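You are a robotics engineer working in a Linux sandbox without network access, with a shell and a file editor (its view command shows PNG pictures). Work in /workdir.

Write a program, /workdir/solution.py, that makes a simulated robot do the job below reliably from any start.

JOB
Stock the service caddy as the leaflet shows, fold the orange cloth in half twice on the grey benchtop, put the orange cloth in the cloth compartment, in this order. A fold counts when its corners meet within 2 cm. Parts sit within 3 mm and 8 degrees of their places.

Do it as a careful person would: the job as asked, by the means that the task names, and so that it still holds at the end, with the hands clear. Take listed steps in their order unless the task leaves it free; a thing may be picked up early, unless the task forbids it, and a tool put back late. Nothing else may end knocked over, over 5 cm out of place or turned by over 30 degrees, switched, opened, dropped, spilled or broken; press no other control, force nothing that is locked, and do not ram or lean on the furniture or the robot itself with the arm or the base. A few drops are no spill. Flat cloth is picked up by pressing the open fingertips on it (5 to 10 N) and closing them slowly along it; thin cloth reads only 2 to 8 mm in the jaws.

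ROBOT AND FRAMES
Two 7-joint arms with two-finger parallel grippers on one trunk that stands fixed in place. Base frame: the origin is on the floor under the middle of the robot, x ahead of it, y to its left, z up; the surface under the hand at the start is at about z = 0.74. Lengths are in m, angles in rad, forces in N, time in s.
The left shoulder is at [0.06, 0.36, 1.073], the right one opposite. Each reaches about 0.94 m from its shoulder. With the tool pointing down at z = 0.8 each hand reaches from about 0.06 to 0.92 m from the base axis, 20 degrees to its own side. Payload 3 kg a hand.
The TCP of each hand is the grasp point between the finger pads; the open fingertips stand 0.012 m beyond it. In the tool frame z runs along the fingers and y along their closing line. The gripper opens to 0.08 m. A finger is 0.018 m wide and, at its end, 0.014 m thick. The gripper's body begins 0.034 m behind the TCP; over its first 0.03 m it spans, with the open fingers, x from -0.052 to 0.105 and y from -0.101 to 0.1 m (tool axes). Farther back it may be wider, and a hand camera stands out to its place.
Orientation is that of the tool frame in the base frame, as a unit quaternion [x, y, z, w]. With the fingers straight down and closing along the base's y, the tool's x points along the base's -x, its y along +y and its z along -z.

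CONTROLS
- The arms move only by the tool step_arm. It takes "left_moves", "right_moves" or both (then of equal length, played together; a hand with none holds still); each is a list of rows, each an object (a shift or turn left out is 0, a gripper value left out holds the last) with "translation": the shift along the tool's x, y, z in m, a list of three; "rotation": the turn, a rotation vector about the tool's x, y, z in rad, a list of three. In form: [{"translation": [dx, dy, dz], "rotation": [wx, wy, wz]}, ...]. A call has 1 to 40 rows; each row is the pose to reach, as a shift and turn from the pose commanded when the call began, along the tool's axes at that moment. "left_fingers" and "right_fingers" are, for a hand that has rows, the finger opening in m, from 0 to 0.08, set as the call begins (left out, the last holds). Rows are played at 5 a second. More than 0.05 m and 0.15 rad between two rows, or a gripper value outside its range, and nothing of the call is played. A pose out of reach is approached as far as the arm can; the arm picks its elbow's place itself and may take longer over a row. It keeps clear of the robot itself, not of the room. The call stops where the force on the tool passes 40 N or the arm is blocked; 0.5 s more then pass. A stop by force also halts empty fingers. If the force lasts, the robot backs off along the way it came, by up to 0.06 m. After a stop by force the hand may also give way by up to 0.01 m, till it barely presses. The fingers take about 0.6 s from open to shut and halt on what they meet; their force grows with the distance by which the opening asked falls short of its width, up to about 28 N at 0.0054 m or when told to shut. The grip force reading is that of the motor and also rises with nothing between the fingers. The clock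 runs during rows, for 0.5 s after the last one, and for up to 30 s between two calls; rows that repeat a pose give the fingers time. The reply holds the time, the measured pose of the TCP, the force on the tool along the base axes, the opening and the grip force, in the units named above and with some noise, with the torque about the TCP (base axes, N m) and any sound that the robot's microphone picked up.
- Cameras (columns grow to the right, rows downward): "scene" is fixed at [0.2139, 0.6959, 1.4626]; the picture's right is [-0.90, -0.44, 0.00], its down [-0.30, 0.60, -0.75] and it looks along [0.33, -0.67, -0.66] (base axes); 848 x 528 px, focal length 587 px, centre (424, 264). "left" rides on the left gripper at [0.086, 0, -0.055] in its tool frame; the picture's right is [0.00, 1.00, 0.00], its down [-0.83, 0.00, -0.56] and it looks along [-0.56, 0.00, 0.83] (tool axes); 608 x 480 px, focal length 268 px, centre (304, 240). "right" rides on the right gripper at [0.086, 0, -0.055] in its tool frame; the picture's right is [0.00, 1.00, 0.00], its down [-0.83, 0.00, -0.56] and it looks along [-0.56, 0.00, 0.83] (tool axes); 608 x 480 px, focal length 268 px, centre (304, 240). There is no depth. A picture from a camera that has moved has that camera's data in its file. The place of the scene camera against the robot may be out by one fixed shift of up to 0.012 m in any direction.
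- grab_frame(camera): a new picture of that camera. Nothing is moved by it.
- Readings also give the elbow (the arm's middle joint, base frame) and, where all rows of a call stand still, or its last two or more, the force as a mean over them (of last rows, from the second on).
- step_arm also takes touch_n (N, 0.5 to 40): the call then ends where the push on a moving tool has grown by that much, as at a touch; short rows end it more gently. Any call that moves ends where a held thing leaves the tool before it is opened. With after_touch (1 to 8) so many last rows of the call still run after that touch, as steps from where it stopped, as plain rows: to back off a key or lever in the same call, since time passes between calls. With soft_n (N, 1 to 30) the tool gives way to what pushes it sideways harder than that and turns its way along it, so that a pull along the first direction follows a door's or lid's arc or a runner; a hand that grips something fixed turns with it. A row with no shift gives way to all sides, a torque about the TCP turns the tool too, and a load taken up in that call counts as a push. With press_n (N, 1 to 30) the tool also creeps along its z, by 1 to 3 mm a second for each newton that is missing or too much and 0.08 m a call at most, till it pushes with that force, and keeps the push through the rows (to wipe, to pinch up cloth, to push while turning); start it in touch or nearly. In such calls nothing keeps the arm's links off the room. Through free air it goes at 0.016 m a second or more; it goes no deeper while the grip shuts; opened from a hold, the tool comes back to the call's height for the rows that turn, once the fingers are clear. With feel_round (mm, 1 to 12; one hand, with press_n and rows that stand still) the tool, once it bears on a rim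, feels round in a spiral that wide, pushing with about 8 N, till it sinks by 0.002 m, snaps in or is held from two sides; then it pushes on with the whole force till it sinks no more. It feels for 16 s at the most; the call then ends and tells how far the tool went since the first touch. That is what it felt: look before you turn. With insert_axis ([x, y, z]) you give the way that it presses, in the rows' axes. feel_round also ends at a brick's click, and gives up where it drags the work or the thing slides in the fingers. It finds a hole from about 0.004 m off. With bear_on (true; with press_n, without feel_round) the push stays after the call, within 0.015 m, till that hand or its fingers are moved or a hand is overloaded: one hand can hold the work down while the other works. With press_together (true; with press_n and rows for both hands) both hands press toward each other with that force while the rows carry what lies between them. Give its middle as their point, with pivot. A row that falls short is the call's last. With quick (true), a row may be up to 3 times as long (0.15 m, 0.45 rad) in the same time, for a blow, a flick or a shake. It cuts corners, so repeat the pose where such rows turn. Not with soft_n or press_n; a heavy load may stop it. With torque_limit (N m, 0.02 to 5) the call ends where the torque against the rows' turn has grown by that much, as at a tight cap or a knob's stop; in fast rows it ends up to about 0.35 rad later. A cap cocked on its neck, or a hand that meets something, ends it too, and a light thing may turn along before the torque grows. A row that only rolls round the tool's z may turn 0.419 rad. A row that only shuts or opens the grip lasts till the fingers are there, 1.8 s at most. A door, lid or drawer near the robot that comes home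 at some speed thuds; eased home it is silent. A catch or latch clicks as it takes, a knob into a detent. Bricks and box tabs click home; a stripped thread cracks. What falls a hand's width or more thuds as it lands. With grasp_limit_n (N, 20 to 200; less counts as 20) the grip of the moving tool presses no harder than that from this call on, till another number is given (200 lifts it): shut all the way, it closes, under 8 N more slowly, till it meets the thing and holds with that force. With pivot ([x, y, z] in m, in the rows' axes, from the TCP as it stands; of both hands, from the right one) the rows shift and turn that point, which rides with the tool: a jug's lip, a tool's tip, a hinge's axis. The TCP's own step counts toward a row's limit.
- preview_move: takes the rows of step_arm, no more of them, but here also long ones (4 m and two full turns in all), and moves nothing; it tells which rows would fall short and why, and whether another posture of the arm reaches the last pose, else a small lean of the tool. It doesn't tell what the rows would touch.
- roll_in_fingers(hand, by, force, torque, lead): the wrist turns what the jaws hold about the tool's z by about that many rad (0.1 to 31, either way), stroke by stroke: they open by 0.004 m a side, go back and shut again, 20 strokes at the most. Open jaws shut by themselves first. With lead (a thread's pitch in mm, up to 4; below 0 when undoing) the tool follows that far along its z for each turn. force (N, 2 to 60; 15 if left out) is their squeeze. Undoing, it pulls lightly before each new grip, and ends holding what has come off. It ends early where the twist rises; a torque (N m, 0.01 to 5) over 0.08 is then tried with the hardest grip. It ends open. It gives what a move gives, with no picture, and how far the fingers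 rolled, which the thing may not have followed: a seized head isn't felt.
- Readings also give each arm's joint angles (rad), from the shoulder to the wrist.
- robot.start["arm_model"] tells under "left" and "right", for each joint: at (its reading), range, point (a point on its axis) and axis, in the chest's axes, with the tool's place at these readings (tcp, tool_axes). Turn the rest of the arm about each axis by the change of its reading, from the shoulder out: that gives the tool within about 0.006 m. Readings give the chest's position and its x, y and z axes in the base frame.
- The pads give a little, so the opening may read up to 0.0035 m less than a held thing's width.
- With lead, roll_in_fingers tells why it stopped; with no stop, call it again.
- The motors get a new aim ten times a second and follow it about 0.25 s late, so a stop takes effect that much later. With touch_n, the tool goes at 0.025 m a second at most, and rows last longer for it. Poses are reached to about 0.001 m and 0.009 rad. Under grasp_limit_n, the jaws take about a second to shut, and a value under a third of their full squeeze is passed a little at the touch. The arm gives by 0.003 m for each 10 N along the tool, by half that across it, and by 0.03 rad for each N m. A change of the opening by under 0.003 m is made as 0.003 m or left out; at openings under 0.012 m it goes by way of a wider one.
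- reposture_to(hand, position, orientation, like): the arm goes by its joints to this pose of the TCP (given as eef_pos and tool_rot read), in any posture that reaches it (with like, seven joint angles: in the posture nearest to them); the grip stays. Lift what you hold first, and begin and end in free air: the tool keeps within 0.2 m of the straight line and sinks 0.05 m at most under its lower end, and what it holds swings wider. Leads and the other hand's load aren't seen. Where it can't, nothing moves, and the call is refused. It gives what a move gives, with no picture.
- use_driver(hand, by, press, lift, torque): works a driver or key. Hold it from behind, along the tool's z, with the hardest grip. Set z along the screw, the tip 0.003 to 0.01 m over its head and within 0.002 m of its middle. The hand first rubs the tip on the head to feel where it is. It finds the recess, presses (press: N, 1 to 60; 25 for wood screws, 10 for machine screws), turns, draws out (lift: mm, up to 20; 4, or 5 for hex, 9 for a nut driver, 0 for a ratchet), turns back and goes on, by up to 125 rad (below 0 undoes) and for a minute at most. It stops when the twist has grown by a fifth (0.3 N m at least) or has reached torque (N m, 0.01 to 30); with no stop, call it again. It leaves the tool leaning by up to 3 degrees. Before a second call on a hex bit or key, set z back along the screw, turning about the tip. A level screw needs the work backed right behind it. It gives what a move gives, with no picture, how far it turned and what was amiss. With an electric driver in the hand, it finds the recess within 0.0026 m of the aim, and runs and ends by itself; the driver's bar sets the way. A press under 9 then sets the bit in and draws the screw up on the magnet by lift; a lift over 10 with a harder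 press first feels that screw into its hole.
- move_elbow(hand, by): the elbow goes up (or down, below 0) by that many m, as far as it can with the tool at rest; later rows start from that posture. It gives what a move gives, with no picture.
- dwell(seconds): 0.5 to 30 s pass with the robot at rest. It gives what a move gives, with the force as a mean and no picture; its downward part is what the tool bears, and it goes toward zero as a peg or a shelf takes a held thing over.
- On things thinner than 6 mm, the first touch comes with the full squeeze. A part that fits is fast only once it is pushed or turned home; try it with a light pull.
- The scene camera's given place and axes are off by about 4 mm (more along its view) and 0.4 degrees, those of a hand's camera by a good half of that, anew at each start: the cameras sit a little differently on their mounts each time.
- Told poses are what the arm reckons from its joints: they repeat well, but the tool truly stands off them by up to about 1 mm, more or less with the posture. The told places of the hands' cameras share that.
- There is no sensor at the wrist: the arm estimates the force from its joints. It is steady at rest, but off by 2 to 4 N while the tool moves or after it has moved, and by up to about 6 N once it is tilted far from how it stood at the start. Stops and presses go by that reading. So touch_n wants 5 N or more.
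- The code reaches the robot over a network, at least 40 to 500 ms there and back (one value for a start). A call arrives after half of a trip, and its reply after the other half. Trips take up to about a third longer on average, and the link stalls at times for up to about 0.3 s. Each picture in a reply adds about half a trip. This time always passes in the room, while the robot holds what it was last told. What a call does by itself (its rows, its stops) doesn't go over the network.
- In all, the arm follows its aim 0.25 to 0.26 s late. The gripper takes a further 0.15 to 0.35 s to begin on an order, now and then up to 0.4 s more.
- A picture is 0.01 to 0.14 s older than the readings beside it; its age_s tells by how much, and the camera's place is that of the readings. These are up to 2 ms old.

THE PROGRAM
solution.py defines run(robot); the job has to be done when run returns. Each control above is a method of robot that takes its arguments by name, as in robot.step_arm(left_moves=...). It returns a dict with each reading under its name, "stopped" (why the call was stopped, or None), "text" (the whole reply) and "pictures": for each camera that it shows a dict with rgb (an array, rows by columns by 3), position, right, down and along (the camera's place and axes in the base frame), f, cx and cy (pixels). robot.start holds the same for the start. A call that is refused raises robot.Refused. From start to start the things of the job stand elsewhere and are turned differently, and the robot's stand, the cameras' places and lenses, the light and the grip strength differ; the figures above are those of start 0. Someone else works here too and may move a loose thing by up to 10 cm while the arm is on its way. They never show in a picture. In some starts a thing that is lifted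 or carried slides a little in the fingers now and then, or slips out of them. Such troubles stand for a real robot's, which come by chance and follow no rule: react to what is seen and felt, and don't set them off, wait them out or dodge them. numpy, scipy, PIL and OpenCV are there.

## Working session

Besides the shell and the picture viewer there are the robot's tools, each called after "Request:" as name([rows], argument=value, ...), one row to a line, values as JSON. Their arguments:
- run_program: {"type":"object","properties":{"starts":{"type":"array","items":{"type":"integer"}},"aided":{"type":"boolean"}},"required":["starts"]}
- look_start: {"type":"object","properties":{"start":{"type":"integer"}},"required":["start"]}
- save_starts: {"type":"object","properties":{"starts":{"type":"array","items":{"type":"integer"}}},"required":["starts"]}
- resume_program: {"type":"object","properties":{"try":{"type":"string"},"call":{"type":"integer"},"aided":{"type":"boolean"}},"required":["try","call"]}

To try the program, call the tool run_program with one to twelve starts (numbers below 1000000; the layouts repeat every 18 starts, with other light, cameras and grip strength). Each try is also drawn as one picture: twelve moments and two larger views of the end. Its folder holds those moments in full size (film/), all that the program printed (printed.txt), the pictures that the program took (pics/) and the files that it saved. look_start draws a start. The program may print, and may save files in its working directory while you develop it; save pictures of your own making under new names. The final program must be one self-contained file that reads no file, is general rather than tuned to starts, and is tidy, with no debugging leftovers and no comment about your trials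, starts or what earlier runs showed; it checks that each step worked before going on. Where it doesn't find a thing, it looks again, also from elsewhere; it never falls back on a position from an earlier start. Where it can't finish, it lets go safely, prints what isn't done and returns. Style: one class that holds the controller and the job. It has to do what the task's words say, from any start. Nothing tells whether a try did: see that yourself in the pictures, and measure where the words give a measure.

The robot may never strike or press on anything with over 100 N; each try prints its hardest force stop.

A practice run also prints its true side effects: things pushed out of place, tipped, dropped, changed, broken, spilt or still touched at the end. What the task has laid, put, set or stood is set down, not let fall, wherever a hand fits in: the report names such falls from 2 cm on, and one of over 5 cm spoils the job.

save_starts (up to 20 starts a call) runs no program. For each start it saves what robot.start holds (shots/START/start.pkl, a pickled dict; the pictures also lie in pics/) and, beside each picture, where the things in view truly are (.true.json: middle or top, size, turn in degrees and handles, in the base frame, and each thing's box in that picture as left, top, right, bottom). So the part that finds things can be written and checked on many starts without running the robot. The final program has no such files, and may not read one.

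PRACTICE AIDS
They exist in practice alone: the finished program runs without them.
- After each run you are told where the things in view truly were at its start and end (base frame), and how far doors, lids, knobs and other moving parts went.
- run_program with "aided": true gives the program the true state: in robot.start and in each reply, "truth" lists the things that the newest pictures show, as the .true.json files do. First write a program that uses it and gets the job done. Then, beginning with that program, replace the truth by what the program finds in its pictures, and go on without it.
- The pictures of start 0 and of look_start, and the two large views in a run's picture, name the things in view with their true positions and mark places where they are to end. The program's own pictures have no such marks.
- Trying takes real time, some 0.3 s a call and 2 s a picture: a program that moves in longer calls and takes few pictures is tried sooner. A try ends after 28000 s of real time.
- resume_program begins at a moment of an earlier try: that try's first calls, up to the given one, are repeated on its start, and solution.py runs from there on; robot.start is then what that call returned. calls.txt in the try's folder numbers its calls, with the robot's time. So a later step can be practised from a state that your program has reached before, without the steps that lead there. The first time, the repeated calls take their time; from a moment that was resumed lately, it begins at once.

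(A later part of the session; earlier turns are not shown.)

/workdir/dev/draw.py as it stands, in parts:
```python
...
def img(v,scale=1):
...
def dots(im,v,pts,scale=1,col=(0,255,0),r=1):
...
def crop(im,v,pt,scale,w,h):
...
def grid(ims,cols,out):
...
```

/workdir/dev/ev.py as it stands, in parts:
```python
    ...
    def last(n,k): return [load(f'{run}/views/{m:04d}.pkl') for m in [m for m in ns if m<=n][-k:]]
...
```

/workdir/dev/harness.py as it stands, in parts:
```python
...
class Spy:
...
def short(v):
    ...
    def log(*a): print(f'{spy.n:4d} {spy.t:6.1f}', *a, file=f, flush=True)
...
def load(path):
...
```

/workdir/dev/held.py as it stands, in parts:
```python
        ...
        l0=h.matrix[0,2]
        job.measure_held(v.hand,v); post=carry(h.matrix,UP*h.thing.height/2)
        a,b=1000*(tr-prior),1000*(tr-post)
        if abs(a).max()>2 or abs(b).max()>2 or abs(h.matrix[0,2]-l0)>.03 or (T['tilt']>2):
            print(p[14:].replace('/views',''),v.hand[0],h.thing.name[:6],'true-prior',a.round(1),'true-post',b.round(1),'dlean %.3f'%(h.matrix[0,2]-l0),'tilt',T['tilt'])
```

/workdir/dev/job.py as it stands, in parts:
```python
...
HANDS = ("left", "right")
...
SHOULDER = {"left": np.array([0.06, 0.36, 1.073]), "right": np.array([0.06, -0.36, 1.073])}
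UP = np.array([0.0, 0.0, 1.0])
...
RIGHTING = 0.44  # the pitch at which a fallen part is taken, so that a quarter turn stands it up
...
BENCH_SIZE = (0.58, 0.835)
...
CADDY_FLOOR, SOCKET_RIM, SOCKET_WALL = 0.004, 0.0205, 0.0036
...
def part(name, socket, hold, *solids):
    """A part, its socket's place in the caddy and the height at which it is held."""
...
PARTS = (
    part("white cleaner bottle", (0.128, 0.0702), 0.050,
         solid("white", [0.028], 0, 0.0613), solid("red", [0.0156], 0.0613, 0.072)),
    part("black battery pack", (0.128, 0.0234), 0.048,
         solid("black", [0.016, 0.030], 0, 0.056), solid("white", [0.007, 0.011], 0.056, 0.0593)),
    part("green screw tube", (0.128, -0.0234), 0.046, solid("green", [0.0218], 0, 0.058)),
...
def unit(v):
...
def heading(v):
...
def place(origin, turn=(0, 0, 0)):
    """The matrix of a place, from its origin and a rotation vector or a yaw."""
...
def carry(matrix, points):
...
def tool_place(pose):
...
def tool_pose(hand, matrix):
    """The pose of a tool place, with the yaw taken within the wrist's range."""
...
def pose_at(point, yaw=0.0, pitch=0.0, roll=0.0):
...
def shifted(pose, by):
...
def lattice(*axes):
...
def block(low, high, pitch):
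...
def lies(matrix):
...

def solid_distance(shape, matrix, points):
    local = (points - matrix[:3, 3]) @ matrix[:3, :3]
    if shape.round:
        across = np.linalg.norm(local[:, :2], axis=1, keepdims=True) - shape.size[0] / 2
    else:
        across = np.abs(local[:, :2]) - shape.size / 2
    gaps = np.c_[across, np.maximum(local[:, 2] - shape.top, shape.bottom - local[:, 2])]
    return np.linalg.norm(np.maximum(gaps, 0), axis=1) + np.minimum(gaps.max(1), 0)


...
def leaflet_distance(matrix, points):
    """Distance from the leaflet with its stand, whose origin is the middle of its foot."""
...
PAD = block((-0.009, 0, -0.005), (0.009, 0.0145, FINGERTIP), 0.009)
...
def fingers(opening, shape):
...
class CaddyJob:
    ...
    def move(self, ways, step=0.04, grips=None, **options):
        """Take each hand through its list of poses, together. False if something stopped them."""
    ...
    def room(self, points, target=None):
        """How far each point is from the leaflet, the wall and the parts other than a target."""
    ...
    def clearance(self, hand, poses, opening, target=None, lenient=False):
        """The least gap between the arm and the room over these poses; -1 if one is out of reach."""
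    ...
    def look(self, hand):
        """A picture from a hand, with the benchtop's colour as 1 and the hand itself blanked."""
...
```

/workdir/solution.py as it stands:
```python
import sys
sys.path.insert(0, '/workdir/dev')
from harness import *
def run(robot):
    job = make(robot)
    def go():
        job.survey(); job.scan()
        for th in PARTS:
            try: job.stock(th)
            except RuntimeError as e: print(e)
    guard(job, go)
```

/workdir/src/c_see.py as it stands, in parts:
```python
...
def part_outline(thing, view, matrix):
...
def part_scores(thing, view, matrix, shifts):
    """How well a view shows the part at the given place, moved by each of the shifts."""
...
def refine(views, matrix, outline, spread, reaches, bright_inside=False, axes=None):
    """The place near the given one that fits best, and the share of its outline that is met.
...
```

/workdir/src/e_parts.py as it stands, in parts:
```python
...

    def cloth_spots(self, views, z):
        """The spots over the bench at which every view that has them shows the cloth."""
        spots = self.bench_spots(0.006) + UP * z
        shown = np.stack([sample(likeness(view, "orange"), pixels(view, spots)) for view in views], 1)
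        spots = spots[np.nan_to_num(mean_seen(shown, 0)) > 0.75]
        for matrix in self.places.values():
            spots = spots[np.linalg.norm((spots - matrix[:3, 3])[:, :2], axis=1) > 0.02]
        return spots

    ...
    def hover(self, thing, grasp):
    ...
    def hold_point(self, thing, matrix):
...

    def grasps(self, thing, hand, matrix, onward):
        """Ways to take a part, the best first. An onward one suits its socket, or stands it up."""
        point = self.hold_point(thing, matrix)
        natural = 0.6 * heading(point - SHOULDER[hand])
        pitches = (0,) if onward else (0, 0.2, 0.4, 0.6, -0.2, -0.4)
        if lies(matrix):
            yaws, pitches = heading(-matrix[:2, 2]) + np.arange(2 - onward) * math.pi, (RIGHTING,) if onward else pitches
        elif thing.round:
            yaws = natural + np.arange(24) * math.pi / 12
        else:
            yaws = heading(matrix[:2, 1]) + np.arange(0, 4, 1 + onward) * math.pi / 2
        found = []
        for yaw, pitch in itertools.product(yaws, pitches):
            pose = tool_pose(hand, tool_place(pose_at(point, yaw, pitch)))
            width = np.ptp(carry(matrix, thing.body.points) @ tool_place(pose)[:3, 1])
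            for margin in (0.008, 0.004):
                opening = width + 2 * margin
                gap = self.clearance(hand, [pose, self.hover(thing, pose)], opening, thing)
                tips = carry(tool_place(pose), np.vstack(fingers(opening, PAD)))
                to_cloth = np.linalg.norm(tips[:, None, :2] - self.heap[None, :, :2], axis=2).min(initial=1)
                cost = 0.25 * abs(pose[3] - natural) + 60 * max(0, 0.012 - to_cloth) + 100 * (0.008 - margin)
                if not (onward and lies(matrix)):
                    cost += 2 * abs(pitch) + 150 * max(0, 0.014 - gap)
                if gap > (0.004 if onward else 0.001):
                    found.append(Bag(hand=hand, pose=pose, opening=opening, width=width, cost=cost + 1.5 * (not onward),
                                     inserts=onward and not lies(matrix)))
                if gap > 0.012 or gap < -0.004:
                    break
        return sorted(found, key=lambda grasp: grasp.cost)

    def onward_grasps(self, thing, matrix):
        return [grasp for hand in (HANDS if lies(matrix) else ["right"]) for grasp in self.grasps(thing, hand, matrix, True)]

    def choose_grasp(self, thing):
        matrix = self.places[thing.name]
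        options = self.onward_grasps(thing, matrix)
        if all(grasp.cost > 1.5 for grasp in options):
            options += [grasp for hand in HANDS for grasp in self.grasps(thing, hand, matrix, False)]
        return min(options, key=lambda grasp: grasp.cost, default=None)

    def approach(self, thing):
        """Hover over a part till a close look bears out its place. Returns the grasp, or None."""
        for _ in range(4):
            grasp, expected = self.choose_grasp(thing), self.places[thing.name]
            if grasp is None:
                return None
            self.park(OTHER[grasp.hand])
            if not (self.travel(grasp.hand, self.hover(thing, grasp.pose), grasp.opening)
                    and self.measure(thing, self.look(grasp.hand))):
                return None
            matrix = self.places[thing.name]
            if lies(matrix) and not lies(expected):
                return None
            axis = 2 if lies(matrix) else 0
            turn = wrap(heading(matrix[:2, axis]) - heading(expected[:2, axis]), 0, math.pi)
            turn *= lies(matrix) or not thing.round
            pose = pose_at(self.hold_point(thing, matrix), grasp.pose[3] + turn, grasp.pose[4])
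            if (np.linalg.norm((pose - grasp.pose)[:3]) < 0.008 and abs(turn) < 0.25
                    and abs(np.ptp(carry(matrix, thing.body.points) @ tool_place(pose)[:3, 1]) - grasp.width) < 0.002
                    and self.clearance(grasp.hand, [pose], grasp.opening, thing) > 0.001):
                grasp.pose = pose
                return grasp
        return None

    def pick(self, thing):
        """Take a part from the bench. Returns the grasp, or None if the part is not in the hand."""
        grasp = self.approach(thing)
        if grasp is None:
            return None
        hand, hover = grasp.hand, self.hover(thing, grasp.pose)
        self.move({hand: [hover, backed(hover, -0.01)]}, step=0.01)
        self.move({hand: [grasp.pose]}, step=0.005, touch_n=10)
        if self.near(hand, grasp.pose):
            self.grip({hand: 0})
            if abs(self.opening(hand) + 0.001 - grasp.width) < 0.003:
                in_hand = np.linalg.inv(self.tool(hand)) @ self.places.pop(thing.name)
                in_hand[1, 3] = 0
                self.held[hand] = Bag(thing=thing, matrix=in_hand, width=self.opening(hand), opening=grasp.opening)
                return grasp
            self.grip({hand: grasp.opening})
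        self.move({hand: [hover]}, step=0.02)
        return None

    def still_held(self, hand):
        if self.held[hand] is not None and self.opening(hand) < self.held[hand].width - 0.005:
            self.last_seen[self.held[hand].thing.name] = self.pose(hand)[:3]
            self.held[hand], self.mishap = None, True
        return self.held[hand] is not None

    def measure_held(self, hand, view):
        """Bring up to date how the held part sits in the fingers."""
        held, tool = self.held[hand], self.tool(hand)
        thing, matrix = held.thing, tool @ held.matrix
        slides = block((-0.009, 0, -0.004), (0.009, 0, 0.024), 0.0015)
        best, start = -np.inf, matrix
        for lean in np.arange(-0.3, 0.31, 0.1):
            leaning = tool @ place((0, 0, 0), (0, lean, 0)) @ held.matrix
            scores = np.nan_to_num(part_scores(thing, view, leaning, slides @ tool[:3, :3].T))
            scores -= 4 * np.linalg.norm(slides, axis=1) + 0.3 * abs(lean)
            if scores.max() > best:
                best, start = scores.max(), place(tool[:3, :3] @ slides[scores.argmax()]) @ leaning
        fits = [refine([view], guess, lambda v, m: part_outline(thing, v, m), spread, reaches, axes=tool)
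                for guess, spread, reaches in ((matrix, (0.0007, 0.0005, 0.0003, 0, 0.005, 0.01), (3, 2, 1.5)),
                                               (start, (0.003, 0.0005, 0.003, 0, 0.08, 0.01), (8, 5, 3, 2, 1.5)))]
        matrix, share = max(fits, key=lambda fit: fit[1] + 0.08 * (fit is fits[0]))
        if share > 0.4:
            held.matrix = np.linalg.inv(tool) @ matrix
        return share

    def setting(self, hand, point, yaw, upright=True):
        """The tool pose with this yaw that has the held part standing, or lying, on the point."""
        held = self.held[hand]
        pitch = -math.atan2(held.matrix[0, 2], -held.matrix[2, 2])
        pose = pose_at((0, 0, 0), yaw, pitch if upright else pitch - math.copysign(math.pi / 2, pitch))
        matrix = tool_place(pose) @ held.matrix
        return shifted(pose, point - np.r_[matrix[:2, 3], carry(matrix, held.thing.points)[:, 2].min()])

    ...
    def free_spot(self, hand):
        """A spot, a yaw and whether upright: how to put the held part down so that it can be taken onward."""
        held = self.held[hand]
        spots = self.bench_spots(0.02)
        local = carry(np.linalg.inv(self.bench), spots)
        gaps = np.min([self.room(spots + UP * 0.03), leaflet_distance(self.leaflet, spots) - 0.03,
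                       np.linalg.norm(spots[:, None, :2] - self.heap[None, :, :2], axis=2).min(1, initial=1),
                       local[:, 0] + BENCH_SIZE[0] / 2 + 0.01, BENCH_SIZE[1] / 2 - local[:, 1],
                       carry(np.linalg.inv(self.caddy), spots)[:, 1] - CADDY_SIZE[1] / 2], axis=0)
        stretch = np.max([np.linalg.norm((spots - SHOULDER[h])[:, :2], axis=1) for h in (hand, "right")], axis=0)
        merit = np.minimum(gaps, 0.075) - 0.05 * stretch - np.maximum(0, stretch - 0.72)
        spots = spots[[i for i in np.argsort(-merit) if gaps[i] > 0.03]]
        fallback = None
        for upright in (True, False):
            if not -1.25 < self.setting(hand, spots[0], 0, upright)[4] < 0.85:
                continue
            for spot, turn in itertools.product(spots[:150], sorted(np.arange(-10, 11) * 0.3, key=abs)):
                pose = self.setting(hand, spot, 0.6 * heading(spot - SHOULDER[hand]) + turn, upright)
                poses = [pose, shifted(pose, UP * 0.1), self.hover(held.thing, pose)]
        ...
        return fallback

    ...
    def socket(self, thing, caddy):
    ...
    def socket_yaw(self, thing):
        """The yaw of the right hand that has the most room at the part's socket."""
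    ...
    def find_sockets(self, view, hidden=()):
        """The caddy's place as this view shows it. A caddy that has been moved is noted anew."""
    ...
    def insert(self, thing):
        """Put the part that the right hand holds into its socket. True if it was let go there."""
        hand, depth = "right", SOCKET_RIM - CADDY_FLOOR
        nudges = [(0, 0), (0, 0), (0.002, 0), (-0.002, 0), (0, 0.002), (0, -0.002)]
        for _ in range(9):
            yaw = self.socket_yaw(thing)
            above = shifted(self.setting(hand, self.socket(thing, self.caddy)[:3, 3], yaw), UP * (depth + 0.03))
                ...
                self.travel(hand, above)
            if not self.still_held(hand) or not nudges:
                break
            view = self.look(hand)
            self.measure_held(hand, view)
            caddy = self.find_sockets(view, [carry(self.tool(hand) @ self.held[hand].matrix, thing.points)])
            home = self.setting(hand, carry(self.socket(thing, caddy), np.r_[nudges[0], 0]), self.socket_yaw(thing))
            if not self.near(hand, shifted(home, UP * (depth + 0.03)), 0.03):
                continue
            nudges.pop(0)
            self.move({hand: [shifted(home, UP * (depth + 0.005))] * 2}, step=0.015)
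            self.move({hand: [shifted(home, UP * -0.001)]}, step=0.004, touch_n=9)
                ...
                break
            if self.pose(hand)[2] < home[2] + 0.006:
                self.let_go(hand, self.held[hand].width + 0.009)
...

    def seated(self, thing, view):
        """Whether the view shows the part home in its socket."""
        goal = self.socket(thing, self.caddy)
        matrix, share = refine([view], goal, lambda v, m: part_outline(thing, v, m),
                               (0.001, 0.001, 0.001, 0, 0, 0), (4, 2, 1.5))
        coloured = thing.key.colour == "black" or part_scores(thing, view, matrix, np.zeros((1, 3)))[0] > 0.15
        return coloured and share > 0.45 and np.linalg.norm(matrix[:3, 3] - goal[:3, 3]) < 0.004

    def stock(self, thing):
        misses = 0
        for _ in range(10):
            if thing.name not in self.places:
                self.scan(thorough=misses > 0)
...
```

View /tmp/a.png

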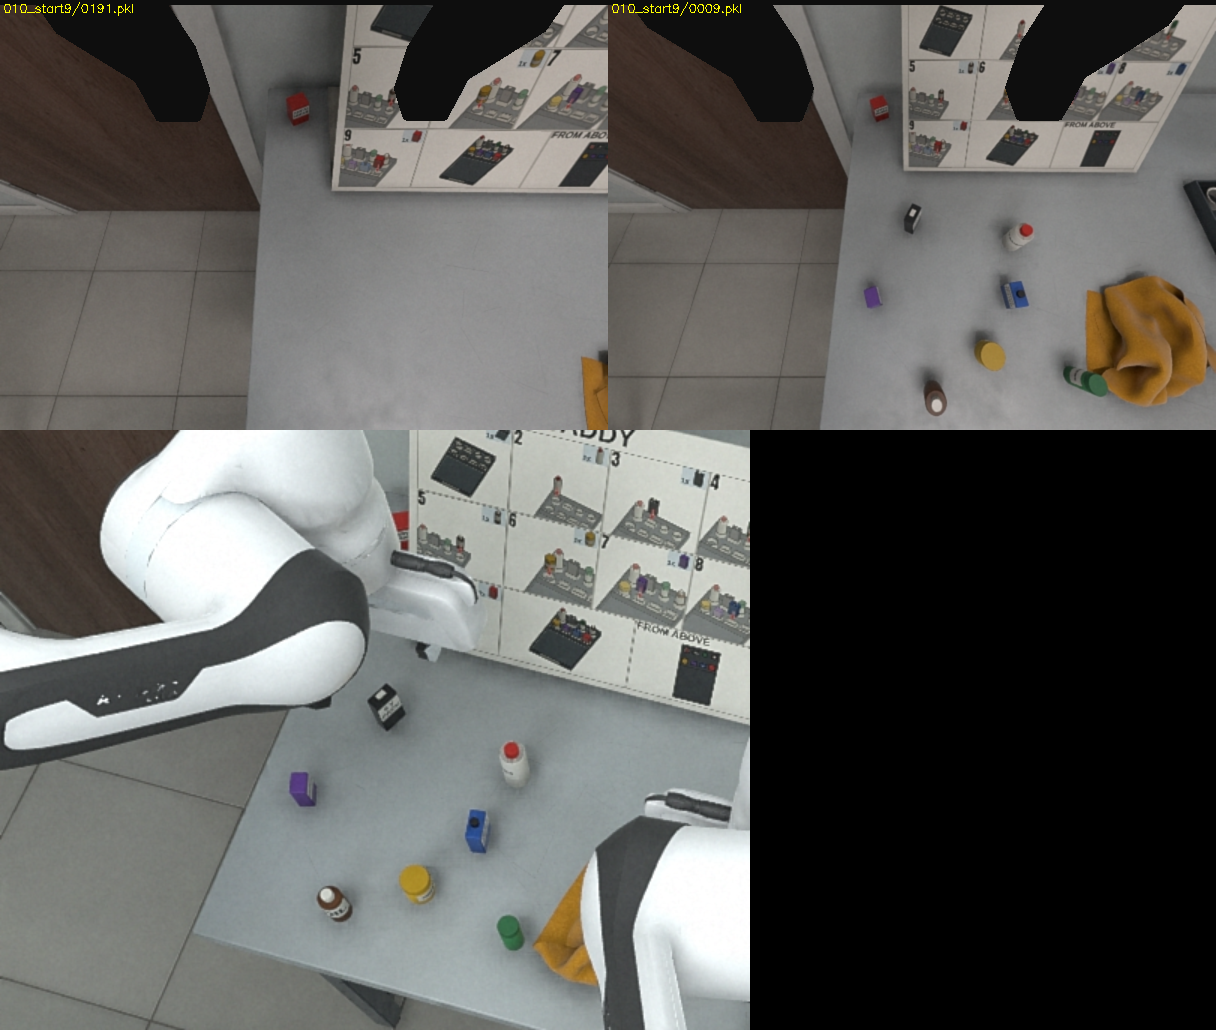

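```bash
cd /workdir; python - <<'E'
import sys; sys.path.insert(0,'dev')
from draw import *
import glob
ims=[]
for s in (9,1,2,6,7,10):
    v,job,truth=load(f'runs/010_start{s}/views/'+('0191' if s==9 else '0009')+'.pkl')
    im=img(v,1); far=job.bench[0,3]+.29
    for k,dx in enumerate((0,.05)):
        dots(im,v,np.c_[np.full(30,far+dx),np.linspace(.35,1.3,30),np.zeros(30)],1,[(0,255,0),(0,0,255)][k])
    dots(im,v,np.c_[np.full(30,far),np.linspace(-.3,.35,30),np.full(30,.74)],1,(255,0,0))
    ims.append(cv2.resize(im[:430][::-1,::-1][:300,:400].copy(),None,fx=1.2,fy=1.2))
grid(ims,3,'/tmp/a.png')
E
```

```text
Traceback (most recent call last):
  File "<stdin>", line 7, in <module>
TypeError: 'NoneType' object is not subscriptable
```

View /tmp/a.png

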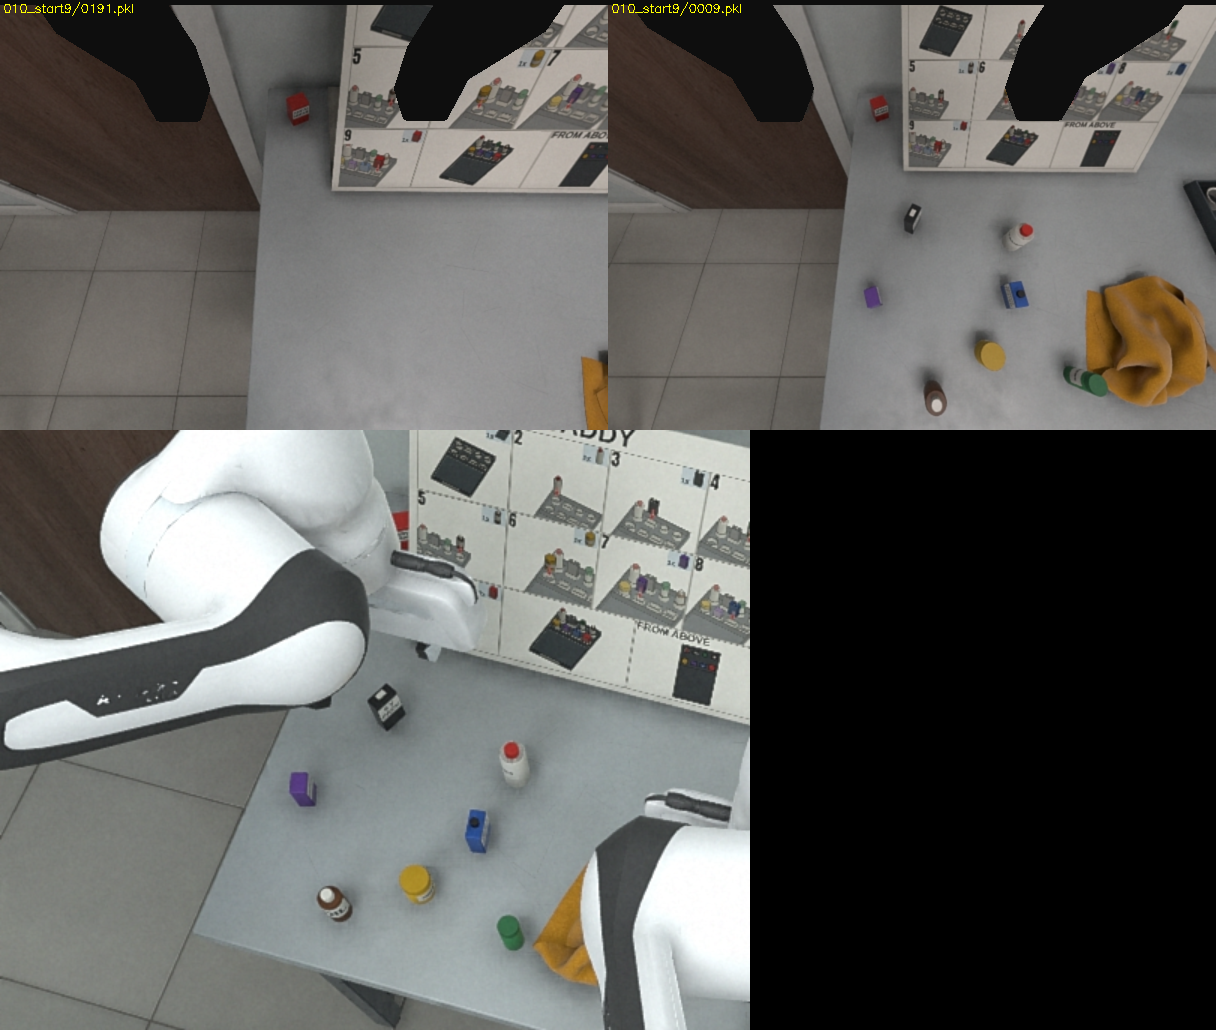

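```bash
cd /workdir; python - <<'E'
import sys; sys.path.insert(0,'dev')
from draw import *
import glob
ims=[]
for s in (9,1,2,6,7,10):
    n=[l.split()[0] for l in open(f'runs/010_start{s}/log.txt') if ' scan ->' in l][0]
    v,job,truth=load(f'runs/010_start{s}/views/{int(n):04d}.pkl')
    im=img(v,1); far=job.bench[0,3]+.29
    for k,dx in enumerate((0,.05)):
        dots(im,v,np.c_[np.full(20,far+dx),np.linspace(.35,1.3,20),np.zeros(20)],1,[(0,255,0),(0,0,255)][k])
    dots(im,v,np.c_[np.full(20,far),np.linspace(-.3,.35,20),np.full(20,.74)],1,(255,0,0))
    ims.append(cv2.resize(im[:430][::-1,::-1][:280,:400].copy(),None,fx=1.2,fy=1.2))
grid(ims,3,'/tmp/a.png')
E
```

```text
(no output)
```

View /tmp/a.png

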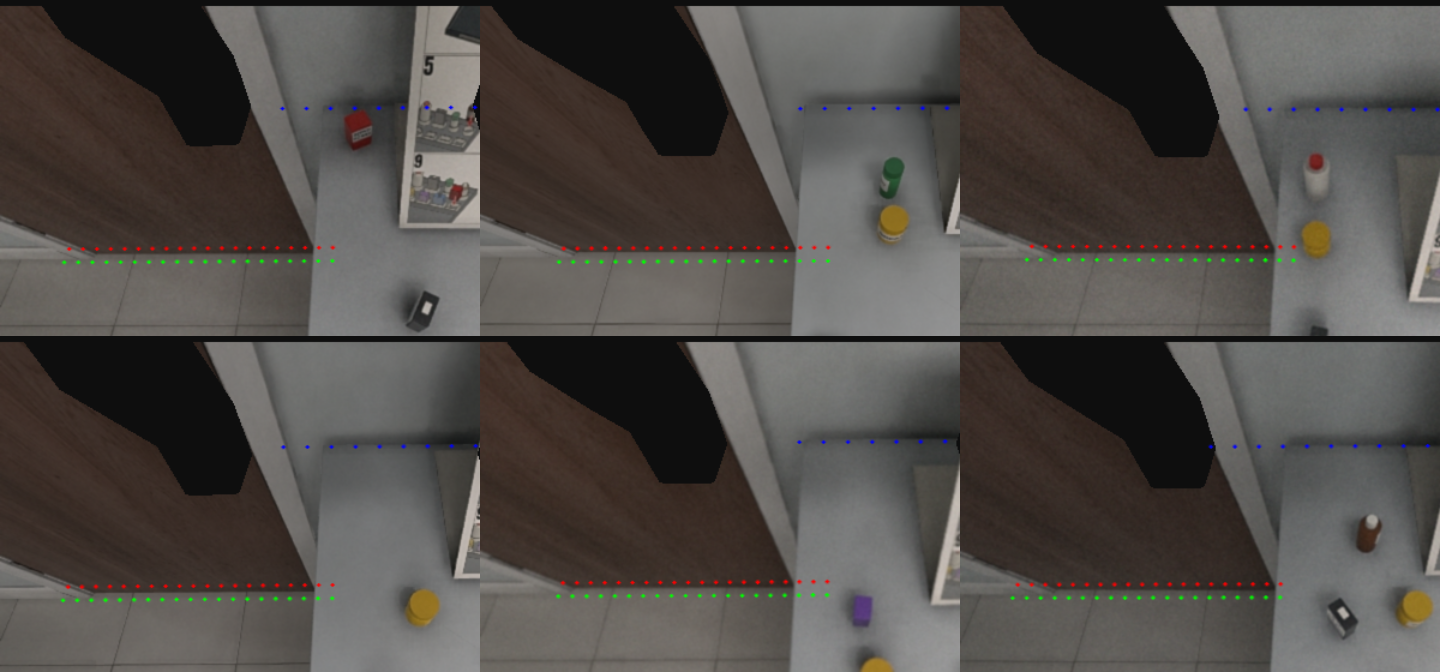

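```bash
cd /workdir; python - <<'E'
import re
p='src/e_parts.py'; s=open(p).read()
old=s[s.index("    def measure_held"):s.index("    def setting")]
new='''    def measure_held(self, hand, view, askew=False):
        """Bring up to date how far the held part has slid down the fingers, or also askew."""
        held, tool = self.held[hand], self.tool(hand)
        thing, matrix = held.thing, tool @ held.matrix
        down = -UP @ tool[:3, :3]
        slides = np.arange(-0.004, 0.024, 0.0015)[:, None] * down
        if askew:
            slides = (slides + np.arange(-0.009, 0.01, 0.0015)[:, None, None] * np.cross(down, [0, 1, 0])).reshape(-1, 3)
        best, start = -np.inf, matrix
        for lean in np.arange(-3 * askew, 3 * askew + 1) / 10:
            leaning = tool @ place((0, 0, 0), (0, lean, 0)) @ held.matrix
            scores = np.nan_to_num(part_scores(thing, view, leaning, slides @ tool[:3, :3].T))
            scores -= 4 * np.linalg.norm(slides, axis=1) + 0.3 * abs(lean)
            if scores.max() > best:
                best, start = scores.max(), place(tool[:3, :3] @ slides[scores.argmax()]) @ leaning
        spread = (0.002, 0.0005, 0.003, 0, 0.05, 0.01) if askew else (0, 0.0005, 0.003, 0, 0, 0.01)
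        fits = [refine([view], guess, lambda v, m: part_outline(thing, v, m), spread, (6, 4, 2.5, 1.5), axes=tool)
                for guess in (matrix, start)]
        matrix, share = max(fits, key=lambda fit: fit[1])
        if share > 0.4:
            held.matrix = np.linalg.inv(tool) @ matrix
        return share

'''
s=s.replace(old,new)
open(p,'w').write(s)
E
sh dev/build.sh; cat dev/build.sh; sed -i 's/job.measure_held(v.hand,v); post/sh=job.measure_held(v.hand,v); post/; s/.tilt.,T\[.tilt.\])/"tilt",T["tilt"],"share %.2f"%sh)/; s/if abs(a).max()>2 or/if sh<.6 or/' dev/held.py; python dev/held.py '010*' '009*' 2>&1 | tail -60
```

```text
#!/bin/bash
cat /workdir/src/*.py > /workdir/dev/job.py
009_start12/0102.pkl l yellow true-prior [-5.8  0.8 -0.1] true-post [-5.8  0.8 -0.1] dlean 0.000 tilt 0 share 0.37
009_start16/0152.pkl l yellow true-prior [2.  0.4 0.5] true-post [ 2.   1.6 -1.7] dlean 0.000 tilt 0 share 1.00
009_start16/0177.pkl r purple true-prior [-3.2 -0.9  0.3] true-post [-3.2 -0.3 -0.9] dlean 0.000 tilt 0 share 0.98
009_start16/0201.pkl r red ho true-prior [-2.1 -0.5  0. ] true-post [-2.1 -0.4 -1. ] dlean -0.000 tilt 0 share 0.70
009_start5/0087.pkl r brown  true-prior [-0.6  0.4  2.5] true-post [-0.6  1.1  1.2] dlean -0.000 tilt 0 share 0.58
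009_start5/0123.pkl r blue s true-prior [-0.4 -0.3  3.3] true-post [-0.3 -0.2 -6.6] dlean -0.000 tilt 1 share 0.62
010_start10/0088.pkl r brown  true-prior [-0.5 -0.8  0.6] true-post [-0.5 -0.3  0.8] dlean -0.000 tilt 0 share 0.59
010_start10/0150.pkl r red ho true-prior [ 5.3 -1.1 -3.1] true-post [ 5.3 -1.8 -1.9] dlean -0.000 tilt 0 share 0.41
010_start11/0061.pkl r white  true-prior [ 0.2 -0.2  1. ] true-post [0.2 0.3 0.1] dlean 0.000 tilt 90 share 0.82
010_start11/0077.pkl l white  true-prior [ 0.3 -0.   4. ] true-post [0.3 0.  1.7] dlean -0.000 tilt 3 share 0.64
010_start12/0074.pkl r brown  true-prior [-0.9 -0.1  1.1] true-post [-0.9 -0.3  2.5] dlean 0.000 tilt 0 share 0.67
010_start12/0089.pkl l yellow true-prior [ 1.3 -0.3 -0.3] true-post [ 1.3 -0.1 -0.4] dlean 0.000 tilt 0 share 0.55
010_start2/0098.pkl l yellow true-prior [2.1 0.6 1. ] true-post [ 2.1  0.9 -1.2] dlean 0.000 tilt 1 share 0.97
010_start5/0112.pkl r green  true-prior [ 1.8 -0.  -1.3] true-post [ 1.8 -0.  -2.7] dlean 0.000 tilt 88 share 0.87
010_start8/0100.pkl l yellow true-prior [1.1 0.9 0.2] true-post [ 1.1 -0.3 -0.5] dlean 0.000 tilt 0 share 0.47
010_start9/0111.pkl r purple true-prior [ 0.3 -0.4  0.8] true-post [ 0.3 -0.4  1.1] dlean 0.000 tilt 1 share 0.54
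010_start9/0167.pkl r purple true-prior [ 5.4  0.1 -0.1] true-post [ 5.4  0.1 -0.1] dlean 0.000 tilt 2 share 0.34
```

```bash
cd /workdir; python - <<'E'
p='src/e_parts.py'; s=open(p).read()
def rep(a,b):
    global s
    assert s.count(a)==1,(s.count(a),a); s=s.replace(a,b)
rep('''        if share > 0.4:
            held.matrix = np.linalg.inv(tool) @ matrix
        return share
''','''        if share < 0.45 and not askew:
            return self.measure_held(hand, view, True)
        if share > 0.45:
            held.matrix = np.linalg.inv(tool) @ matrix
        return share
''')
old=s[s.index("    def grasps("):s.index("    def onward_grasps")]
rep(old,'''    def grasps(self, thing, hand, matrix, onward, skews=((0, 0),)):
        """Ways to take a part. An onward one suits its socket, or stands it up. A skew is a yaw and a roll."""
        point = self.hold_point(thing, matrix)
        natural = 0.6 * heading(point - SHOULDER[hand])
        pitches = (0,) if onward else (0, 0.2, 0.4, 0.6, -0.2, -0.4, -0.7, -1.0)
        if lies(matrix):
            yaws, pitches = heading(-matrix[:2, 2]) + np.arange(2 - onward) * math.pi, (RIGHTING,) if onward else pitches
        elif thing.round:
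            yaws = natural + np.arange(24) * math.pi / 12
        else:
            yaws = heading(matrix[:2, 1]) + np.arange(0, 4, 1 + onward) * math.pi / 2
        found = []
        for yaw, pitch, skew in itertools.product(yaws, pitches, skews):
            width = np.ptp(carry(matrix, thing.body.points) @ tool_place(pose_at(point, yaw))[:3, 1])
            pose = tool_pose(hand, tool_place(pose_at(point, yaw + skew[0], pitch, skew[1])))
            slant = np.abs(skew).sum()
            for margin in (0.008, 0.004):
                opening = width + 2 * margin + 0.025 * slant
                gap = self.clearance(hand, [pose, self.hover(thing, pose)], opening, thing)
                tips = carry(tool_place(pose), np.vstack(fingers(opening, PAD)))
                cost = (0.25 * abs(pose[3] - natural) + 60 * max(0, 0.012 - self.cloth_distance(tips).min())
                        + 100 * (0.008 - margin) + 3 * slant + 1.5 * (not onward))
                if not (onward and lies(matrix)):
                    cost += 2 * abs(pitch) + 150 * max(0, 0.014 - gap)
                if gap > (0.004 if onward else 0.001):
                    found.append(Bag(hand=hand, pose=pose, opening=opening, width=width, cost=cost, slant=slant,
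                                     inserts=onward and not lies(matrix)))
                if gap > 0.012 or gap < -0.004:
                    break
        return found

''')
rep('''        return min(options, key=lambda grasp: grasp.cost, default=None)
''','''        if not options:
            skews = lattice(*[np.linspace(-0.3, 0.3, 5)] * 2)
            options = [grasp for hand in HANDS for grasp in self.grasps(thing, hand, matrix, False, skews)]
        return min(options, key=lambda grasp: grasp.cost, default=None)
''')
rep('''            pose = pose_at(self.hold_point(thing, matrix), grasp.pose[3] + turn, grasp.pose[4])
            if (np.linalg.norm((pose - grasp.pose)[:3]) < 0.008 and abs(turn) < 0.25
                    and abs(np.ptp(carry(matrix, thing.body.points) @ tool_place(pose)[:3, 1]) - grasp.width) < 0.002
                    and self.clearance(grasp.hand, [pose], grasp.opening, thing) > 0.001):
''','''            pose = pose_at(self.hold_point(thing, matrix), grasp.pose[3] + turn, *grasp.pose[4:])
            width = np.ptp(carry(matrix, thing.body.points) @ tool_place(pose)[:3, 1])
            if (np.linalg.norm((pose - grasp.pose)[:3]) < 0.008 and abs(turn) < 0.25
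                    and abs(width - grasp.width) < 0.002 + 0.06 * grasp.slant
                    and self.clearance(grasp.hand, [pose], grasp.opening, thing) > 0.001):
''')
rep('''            if abs(self.opening(hand) + 0.001 - grasp.width) < 0.003:
                in_hand = np.linalg.inv(self.tool(hand)) @ self.places.pop(thing.name)
                in_hand[1, 3] = 0
                self.held[hand] = Bag(thing=thing, matrix=in_hand, width=self.opening(hand), opening=grasp.opening)
                return grasp
''','''            if abs(self.opening(hand) + 0.001 - grasp.width) < 0.003 + 0.03 * grasp.slant:
                in_hand = squared(thing, np.linalg.inv(self.tool(hand)) @ self.places.pop(thing.name))
                self.held[hand] = Bag(thing=thing, matrix=in_hand, width=self.opening(hand), opening=grasp.opening)
                self.draw_in(hand)
                return grasp
''')
rep('''    def still_held(self, hand):''','''    def draw_in(self, hand):
        """Bring a part that was taken near an edge of the bench inward, so that it is not carried over the floor."""
        held, start = self.held[hand], shifted(self.pose(hand), UP * 0.015)
        shifts = block((-0.02, -0.12, 0), (0.12, 0.02, 0), 0.02)
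        gain = np.minimum(self.edge_distance(start[:3] + shifts), 0.13) - self.edge_distance(start[:3])
        merit = gain - 0.3 * np.linalg.norm(shifts, axis=1)
        for shift in shifts[[i for i in np.argsort(-merit) if merit[i] > 0.01]]:
            poses = np.linspace(start, shifted(start, shift), 9)
            if (self.clearance(hand, poses[2:], held.width, held.thing) > 0.008
                    and self.cloth_distance(poses[1:]).min() > min(0.03, self.cloth_distance(poses[:1])[0] - 0.002)):
                self.move({hand: [start, poses[-1]]}, step=0.02)
                return

    def still_held(self, hand):''')
rep('''        local = carry(np.linalg.inv(self.bench), spots)
        gaps = np.min([self.room(spots + UP * 0.03), leaflet_distance(self.leaflet, spots) - 0.03,
                       np.linalg.norm(spots[:, None, :2] - self.heap[None, :, :2], axis=2).min(1, initial=1),
                       local[:, 0] + BENCH_SIZE[0] / 2 + 0.01, BENCH_SIZE[1] / 2 - local[:, 1],
''','''        gaps = np.min([self.room(spots + UP * 0.03), leaflet_distance(self.leaflet, spots) - 0.03,
                       self.cloth_distance(spots), 0.7 * self.edge_distance(spots),
''')
rep('''    def cloth_spots(self, views, z):''','''    def edge_distance(self, points):
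        """How far inside the free edges of the benchtop the points are."""
        local = carry(np.linalg.inv(self.bench), points)
        return np.minimum(local[..., 0] + BENCH_SIZE[0] / 2, BENCH_SIZE[1] / 2 - local[..., 1])

    def cloth_distance(self, points):
        return np.linalg.norm(points[:, None, :2] - self.heap[None, :, :2], axis=2).min(1, initial=1)

    def cloth_spots(self, views, z):''')
rep('''        nudges = [(0, 0), (0, 0), (0.002, 0), (-0.002, 0), (0, 0.002), (0, -0.002)]
        for _ in range(9):
''','''        tries = 0
        for _ in range(6):
''')
rep('''            if not self.still_held(hand) or not nudges:
                break
            view = self.look(hand)
            self.measure_held(hand, view)
''','''            if not self.still_held(hand) or tries == 2:
                break
            view = self.look(hand)
            self.measure_held(hand, view, askew=tries > 0)
''')
rep('''carry(self.socket(thing, caddy), np.r_[nudges[0], 0]), self.socket_yaw(thing))''','''self.socket(thing, caddy)[:3, 3], self.socket_yaw(thing))''')
rep('''            nudges.pop(0)
''','''            tries += 1
''')
rep('''            if self.pose(hand)[2] < home[2] + 0.006:''','''            if self.pose(hand)[2] < home[2] + 0.008:''')
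old=s[s.index("    def seated("):s.index("    def stock(")]
rep(old,'''    def seated(self, thing, view):
        """Whether the view shows the part home in its socket."""
        def outline(v, matrix):
            points, directions = part_outline(thing, v, matrix)
            return points[points[:, 2] > SOCKET_RIM], directions[points[:, 2] > SOCKET_RIM]

        goal = self.socket(thing, self.find_sockets(view, [carry(self.socket(thing, self.caddy), thing.points)]))
        matrix, share = refine([view], goal, outline, (0.001, 0.001, 0.001, 0, 0, 0), (4, 2, 1.5))
        coloured = thing.key.colour == "black" or part_scores(thing, view, matrix, np.zeros((1, 3)))[0] > 0.15
        return coloured and share > 0.5 and np.linalg.norm(matrix[:3, 3] - goal[:3, 3]) < 0.004

''')
open(p,'w').write(s)
p='src/b_geom.py'; s=open(p).read()
rep('''def solid_distance(''','''def squared(thing, in_hand):
    """How a part sits in the tool's frame once the closing pads have squared it up."""
    local = in_hand[1, :3] * [1, 1, 0]
    across = in_hand[:3, :3] @ unit(local if thing.round else local * (np.abs(local) == np.abs(local).max()))
    matrix = place((0, 0, 0), np.cross(across, [0, 1, 0])) @ in_hand
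    matrix[1, 3] = 0
    return matrix


def solid_distance(''')
open(p,'w').write(s)
E
sh dev/build.sh; cat > dev/seat.py <<'E'
import sys,glob; sys.path.insert(0,'/workdir/dev')
from draw import *
import job as J
o=J.refine; last=[]
def rf(*a,**k):
    r=o(*a,**k); last.append(r[1]); return r
J.refine=rf
pos=[];neg=[]
for run in sorted(sum([glob.glob('/workdir/runs/'+g) for g in sys.argv[1:]],[])):
    for l in open(run+'/log.txt'):
        w=l.split()
        if len(w)>3 and w[2]=='seated':
            v,job,truth=load(f'{run}/views/{int(w[0]):04d}.pkl'); th=next(p for p in PARTS if p.name.startswith(w[3]))
            ok=job.seated(th,v); pos.append(last[-1])
            if not ok or last[-1]<.65: print(run[14:],w[0],w[3],ok,'share %.2f'%last[-1])
            so=job.socket; job.socket=lambda t,c: so(t,c)@place((0,0,-.0165*(t is th)))
            if job.seated(th,v): print('FALSE POS',run[14:],w[0],w[3],last[-1])
print(len(pos),np.percentile(pos,[0,5,50]))
E
python dev/seat.py '010*'
```

```text
FALSE POS 010_start1 105 green 0.5543697475886844
010_start10 141 red True share 0.56
FALSE POS 010_start12 55 black 0.504487975901891
FALSE POS 010_start12 67 green 0.5592909360473338
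FALSE POS 010_start12 79 brown 0.5464692043694305
FALSE POS 010_start5 141 green 0.5499167839458791
FALSE POS 010_start6 67 green 0.5076997910353648
010_start7 43 white True share 0.63
FALSE POS 010_start8 80 green 0.5400260764256651
FALSE POS 010_start8 92 brown 0.5326640013390175
FALSE POS 010_start8 117 yellow 0.5505653122191368
FALSE POS 010_start8 141 blue 0.5046055731607728
80 [0.563  0.6801 0.8352]
```

```bash
cd /workdir; python - <<'E'
p='src/e_parts.py'; s=open(p).read()
def rep(a,b):
    global s
    assert s.count(a)==1,(s.count(a),a); s=s.replace(a,b)
rep('''        matrix, share = refine([view], goal, outline, (0.001, 0.001, 0.001, 0, 0, 0), (4, 2, 1.5))
''','''        (matrix, share), (_, on_rim) = [refine([view], place(UP * z) @ goal, outline, (0.001, 0.001, 0.001, 0, 0, 0), (4, 2, 1.5))
                                        for z in (0, SOCKET_RIM - CADDY_FLOOR)]
''')
rep("return coloured and share > 0.5 and","return coloured and share > max(0.45, on_rim) and")
open(p,'w').write(s)
E
sh dev/build.sh; sed -i 's/pos.append(last\[-1\])/pos.append(last[-2]-last[-1])/; s/or last\[-1\]<.65/or last[-2]-last[-1]<.1/' dev/seat.py; python dev/seat.py '010*'
python - <<'E'
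import sys; sys.path.insert(0,'/workdir/dev')
from harness import *
v,job,truth=load('/workdir/runs/010_start9/views/0191.pkl')
t=time.time(); print(short(job.choose_grasp(PARTS[7])), time.time()-t)
E
for s in 12 8 2 10; do tail -1 runs/010_start$s/calls.txt; ls runs/010_start$s/views | tail -1; done
```

```text
010_start10 141 red True share 0.49
010_start2 78 green True share 0.70
010_start2 165 red True share 0.60
80 [0.0604 0.1749 0.4567]
143 264.9 s grab_frame
0143.pkl
153 280.5 s grab_frame
0153.pkl
165 325.4 s grab_frame
0165.pkl
155 275.0 s grab_frame
0155.pklTraceback (most recent call last):
  File "<stdin>", line 4, in <module>
  File "/workdir/dev/job.py", line 979, in choose_grasp
    matrix = self.places[thing.name]
             ~~~~~~~~~~~^^^^^^^^^^^^
KeyError: 'red horn box'
```

```bash
cd /workdir; python - <<'E'
import sys; sys.path.insert(0,'/workdir/dev')
from draw import *
v,job,truth=load('/workdir/runs/010_start9/views/0191.pkl')
th=PARTS[7]; T=truth[th.name]; job.places[th.name]=place(np.r_[T['centre'][:2],job.table],np.radians(T['yaw']-90))
t=time.time(); print(short(job.choose_grasp(PARTS[7])), time.time()-t)
print(truth['orange cloth'])
ims=[]
for s in (9,1,2,6,7,10,5,8,11,12):
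    n=[l.split()[0] for l in open(f'runs/010_start{s}/log.txt') if ' scan ->' in l][0]
    v,job,truth=load(f'runs/010_start{s}/views/{int(n)-4:04d}.pkl'); T=truth['orange cloth']
    im=img(v,2); dots(im,v,np.array(T['own_corners']),2,r=3); ims.append(crop(im,v,np.array(T['centre']),2,380,380))
grid(ims[:8],4,'/tmp/a.png')
E
ls runs | head -30
```

```text
{hand=left pose=[0.87, 0.243, 0.7777, 2.1746, -1.0, -0.15] opening=0.0468 width=0.0233 cost=6.8622 slant=0.3000 inserts=False} 2.1536459922790527
{'name': 'orange cloth', 'centre': [0.471, -0.148, 0.756], 'corners': [[0.411, -0.079, 0.757], [0.456, -0.237, 0.741], [0.551, -0.182, 0.765], [0.539, -0.084, 0.741]], 'top_z': 0.793, 'own_corners': [[0.539, -0.084, 0.741], [0.495, -0.191, 0.741], [0.434, -0.198, 0.774], [0.505, -0.084, 0.743]], 'lies_open': 0.23}
002_start0
003_start0
004_start0
004_start1
004_start3
004_start4
004_start6
004_start7
005_start0
006_start0
006_start12
006_start17
007_start0
007_start12
008_start0
008_start12
008_start5
008_start9
009_start0
009_start12
009_start16
009_start4
009_start5
009_start9
010_start1
010_start10
010_start11
010_start12
010_start2
010_start5
```

View /tmp/a.png

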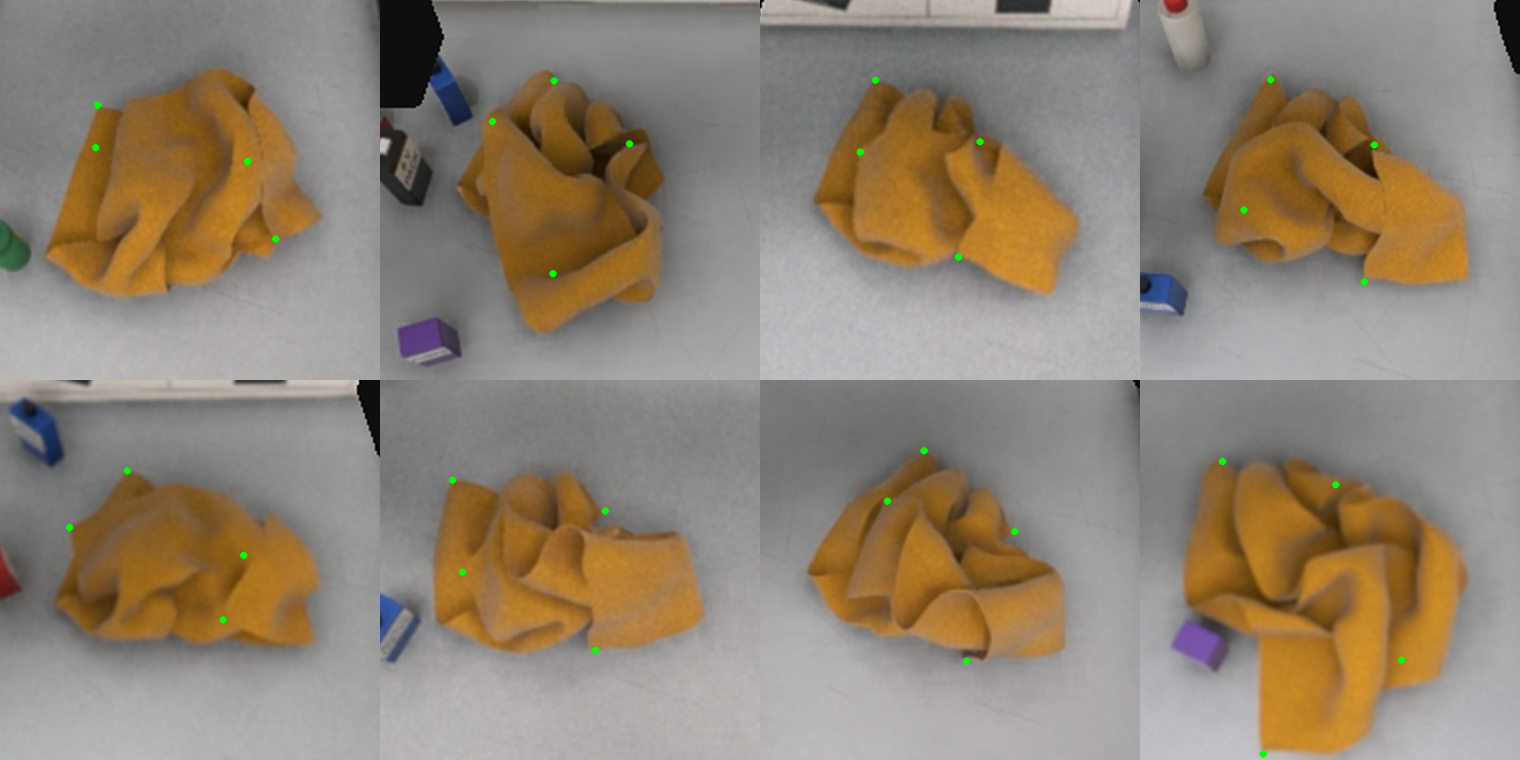

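```bash
cd /workdir; grep -l press_n runs/00*/solution.py; cat $(grep -l press_n runs/00*/solution.py | tail -1) | head -60; cat $(dirname $(grep -l press_n runs/00*/solution.py | tail -1))/printed.txt | cut -c1-250 | head -30
```

```text
runs/004_start0/solution.py
runs/004_start1/solution.py
runs/004_start3/solution.py
runs/004_start4/solution.py
runs/004_start6/solution.py
runs/004_start7/solution.py
import sys, os, time
sys.path.insert(0, '/workdir/dev')
from base import *
def run(robot):
    b = Base(robot)
    t=time.time(); print('wall', t)
    T={x['name']:x for x in robot.start['truth']}
    def cl():
        c=[x for x in b.shot_reply['truth'] if 'orange' in x['name']]
        print(round(time.time()-t), b.last['t'], c and (c[0]['own_corners'], c[0]['lies_open']))
    C=np.array(T['orange cloth']['own_corners']); m=np.array(T['orange cloth']['centre'])
    bx,by,_=T['grey benchtop']['top']
    k=np.argmax(np.linalg.norm((C-m)[:,:2],axis=1)); c=C[k]; d=(c-m)[:2]; d/=np.linalg.norm(d)
    yaw=(math.atan2(d[1],d[0])+np.pi/2)%np.pi-np.pi/2
    b.both([0.45,0.4,1.05],tool(),[m[0],m[1],0.95],tool(0,-0.4)); b.shot('right'); cl()
    p=c[:2]-d*0.012
    print(k,c,yaw)
    b.move('right',[*p,0.86],tool(yaw),grip=0.04)
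    z=max(0.756,c[2]+0.003)
    b.move('right',[*p,z+0.01])
    if z<0.76:
        b.move('right',[*p,0.74],touch_n=5); print(b.last['right_eef_pos'],b.last['right_force'],b.last['t'])
        b.grip('right',0,n=8,press_n=7)
    else:
        b.move('right',[*p,z-0.006]); b.grip('right',0)
    print(b.last['right_eef_pos'],b.last['right_force'],b.last['right_grip_width'],b.last['t'])
    b.shot('right'); cl()
    H=np.array([bx-0.15,by,1.25])
    b.move('right',[*p,1.0])
    b.both(H+[0,0.3,-0.2],tool(-1.57,0.97),H,tool(-1.2))
    for a in (-1.2,-0.3,0.6,1.5):
        b.move('right',H,tool(a)); b.shot('left'); cl()
    b.shot('scene')
    print(b.last['right_grip_width'],time.time())
wall 1798198190.6653185
3 1.8 ([[0.58, -0.037, 0.741], [0.505, -0.125, 0.741], [0.444, -0.105, 0.77], [0.529, 0.005, 0.741]], 0.23)
0 [ 0.58  -0.037  0.741] 0.4679394281428175
STOP stopped in row 1 (right hand): the force on the tool changed by as much as was asked; the commanded pose now lies on the row's line, as far along as the tool got
[0.5696, -0.0424, 0.7543] [-0.4, -1.6, -1.0] 6.0
[0.5705, -0.042, 0.7543] [-2.0, -1.9, 6.8] 0.002 9.0
16 9.0 ([[0.578, -0.038, 0.751], [0.504, -0.125, 0.741], [0.445, -0.104, 0.771], [0.531, 0.005, 0.741]], 0.22)
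39 14.7 ([[0.444, -0.082, 1.247], [0.376, -0.083, 0.985], [0.474, -0.044, 0.855], [0.449, -0.1, 0.978]], 0.12)
46 16.7 ([[0.45, -0.077, 1.247], [0.445, -0.126, 0.985], [0.419, -0.03, 0.853], [0.455, -0.046, 0.978]], 0.11)
51 18.7 ([[0.449, -0.07, 1.247], [0.485, -0.092, 0.985], [0.388, -0.069, 0.854], [0.432, -0.039, 0.979]], 0.12)
57 20.8 ([[0.443, -0.067, 1.247], [0.479, -0.049, 0.984], [0.404, -0.117, 0.854], [0.407, -0.06, 0.979]], 0.11)
0.002 1798198249.0478506
```

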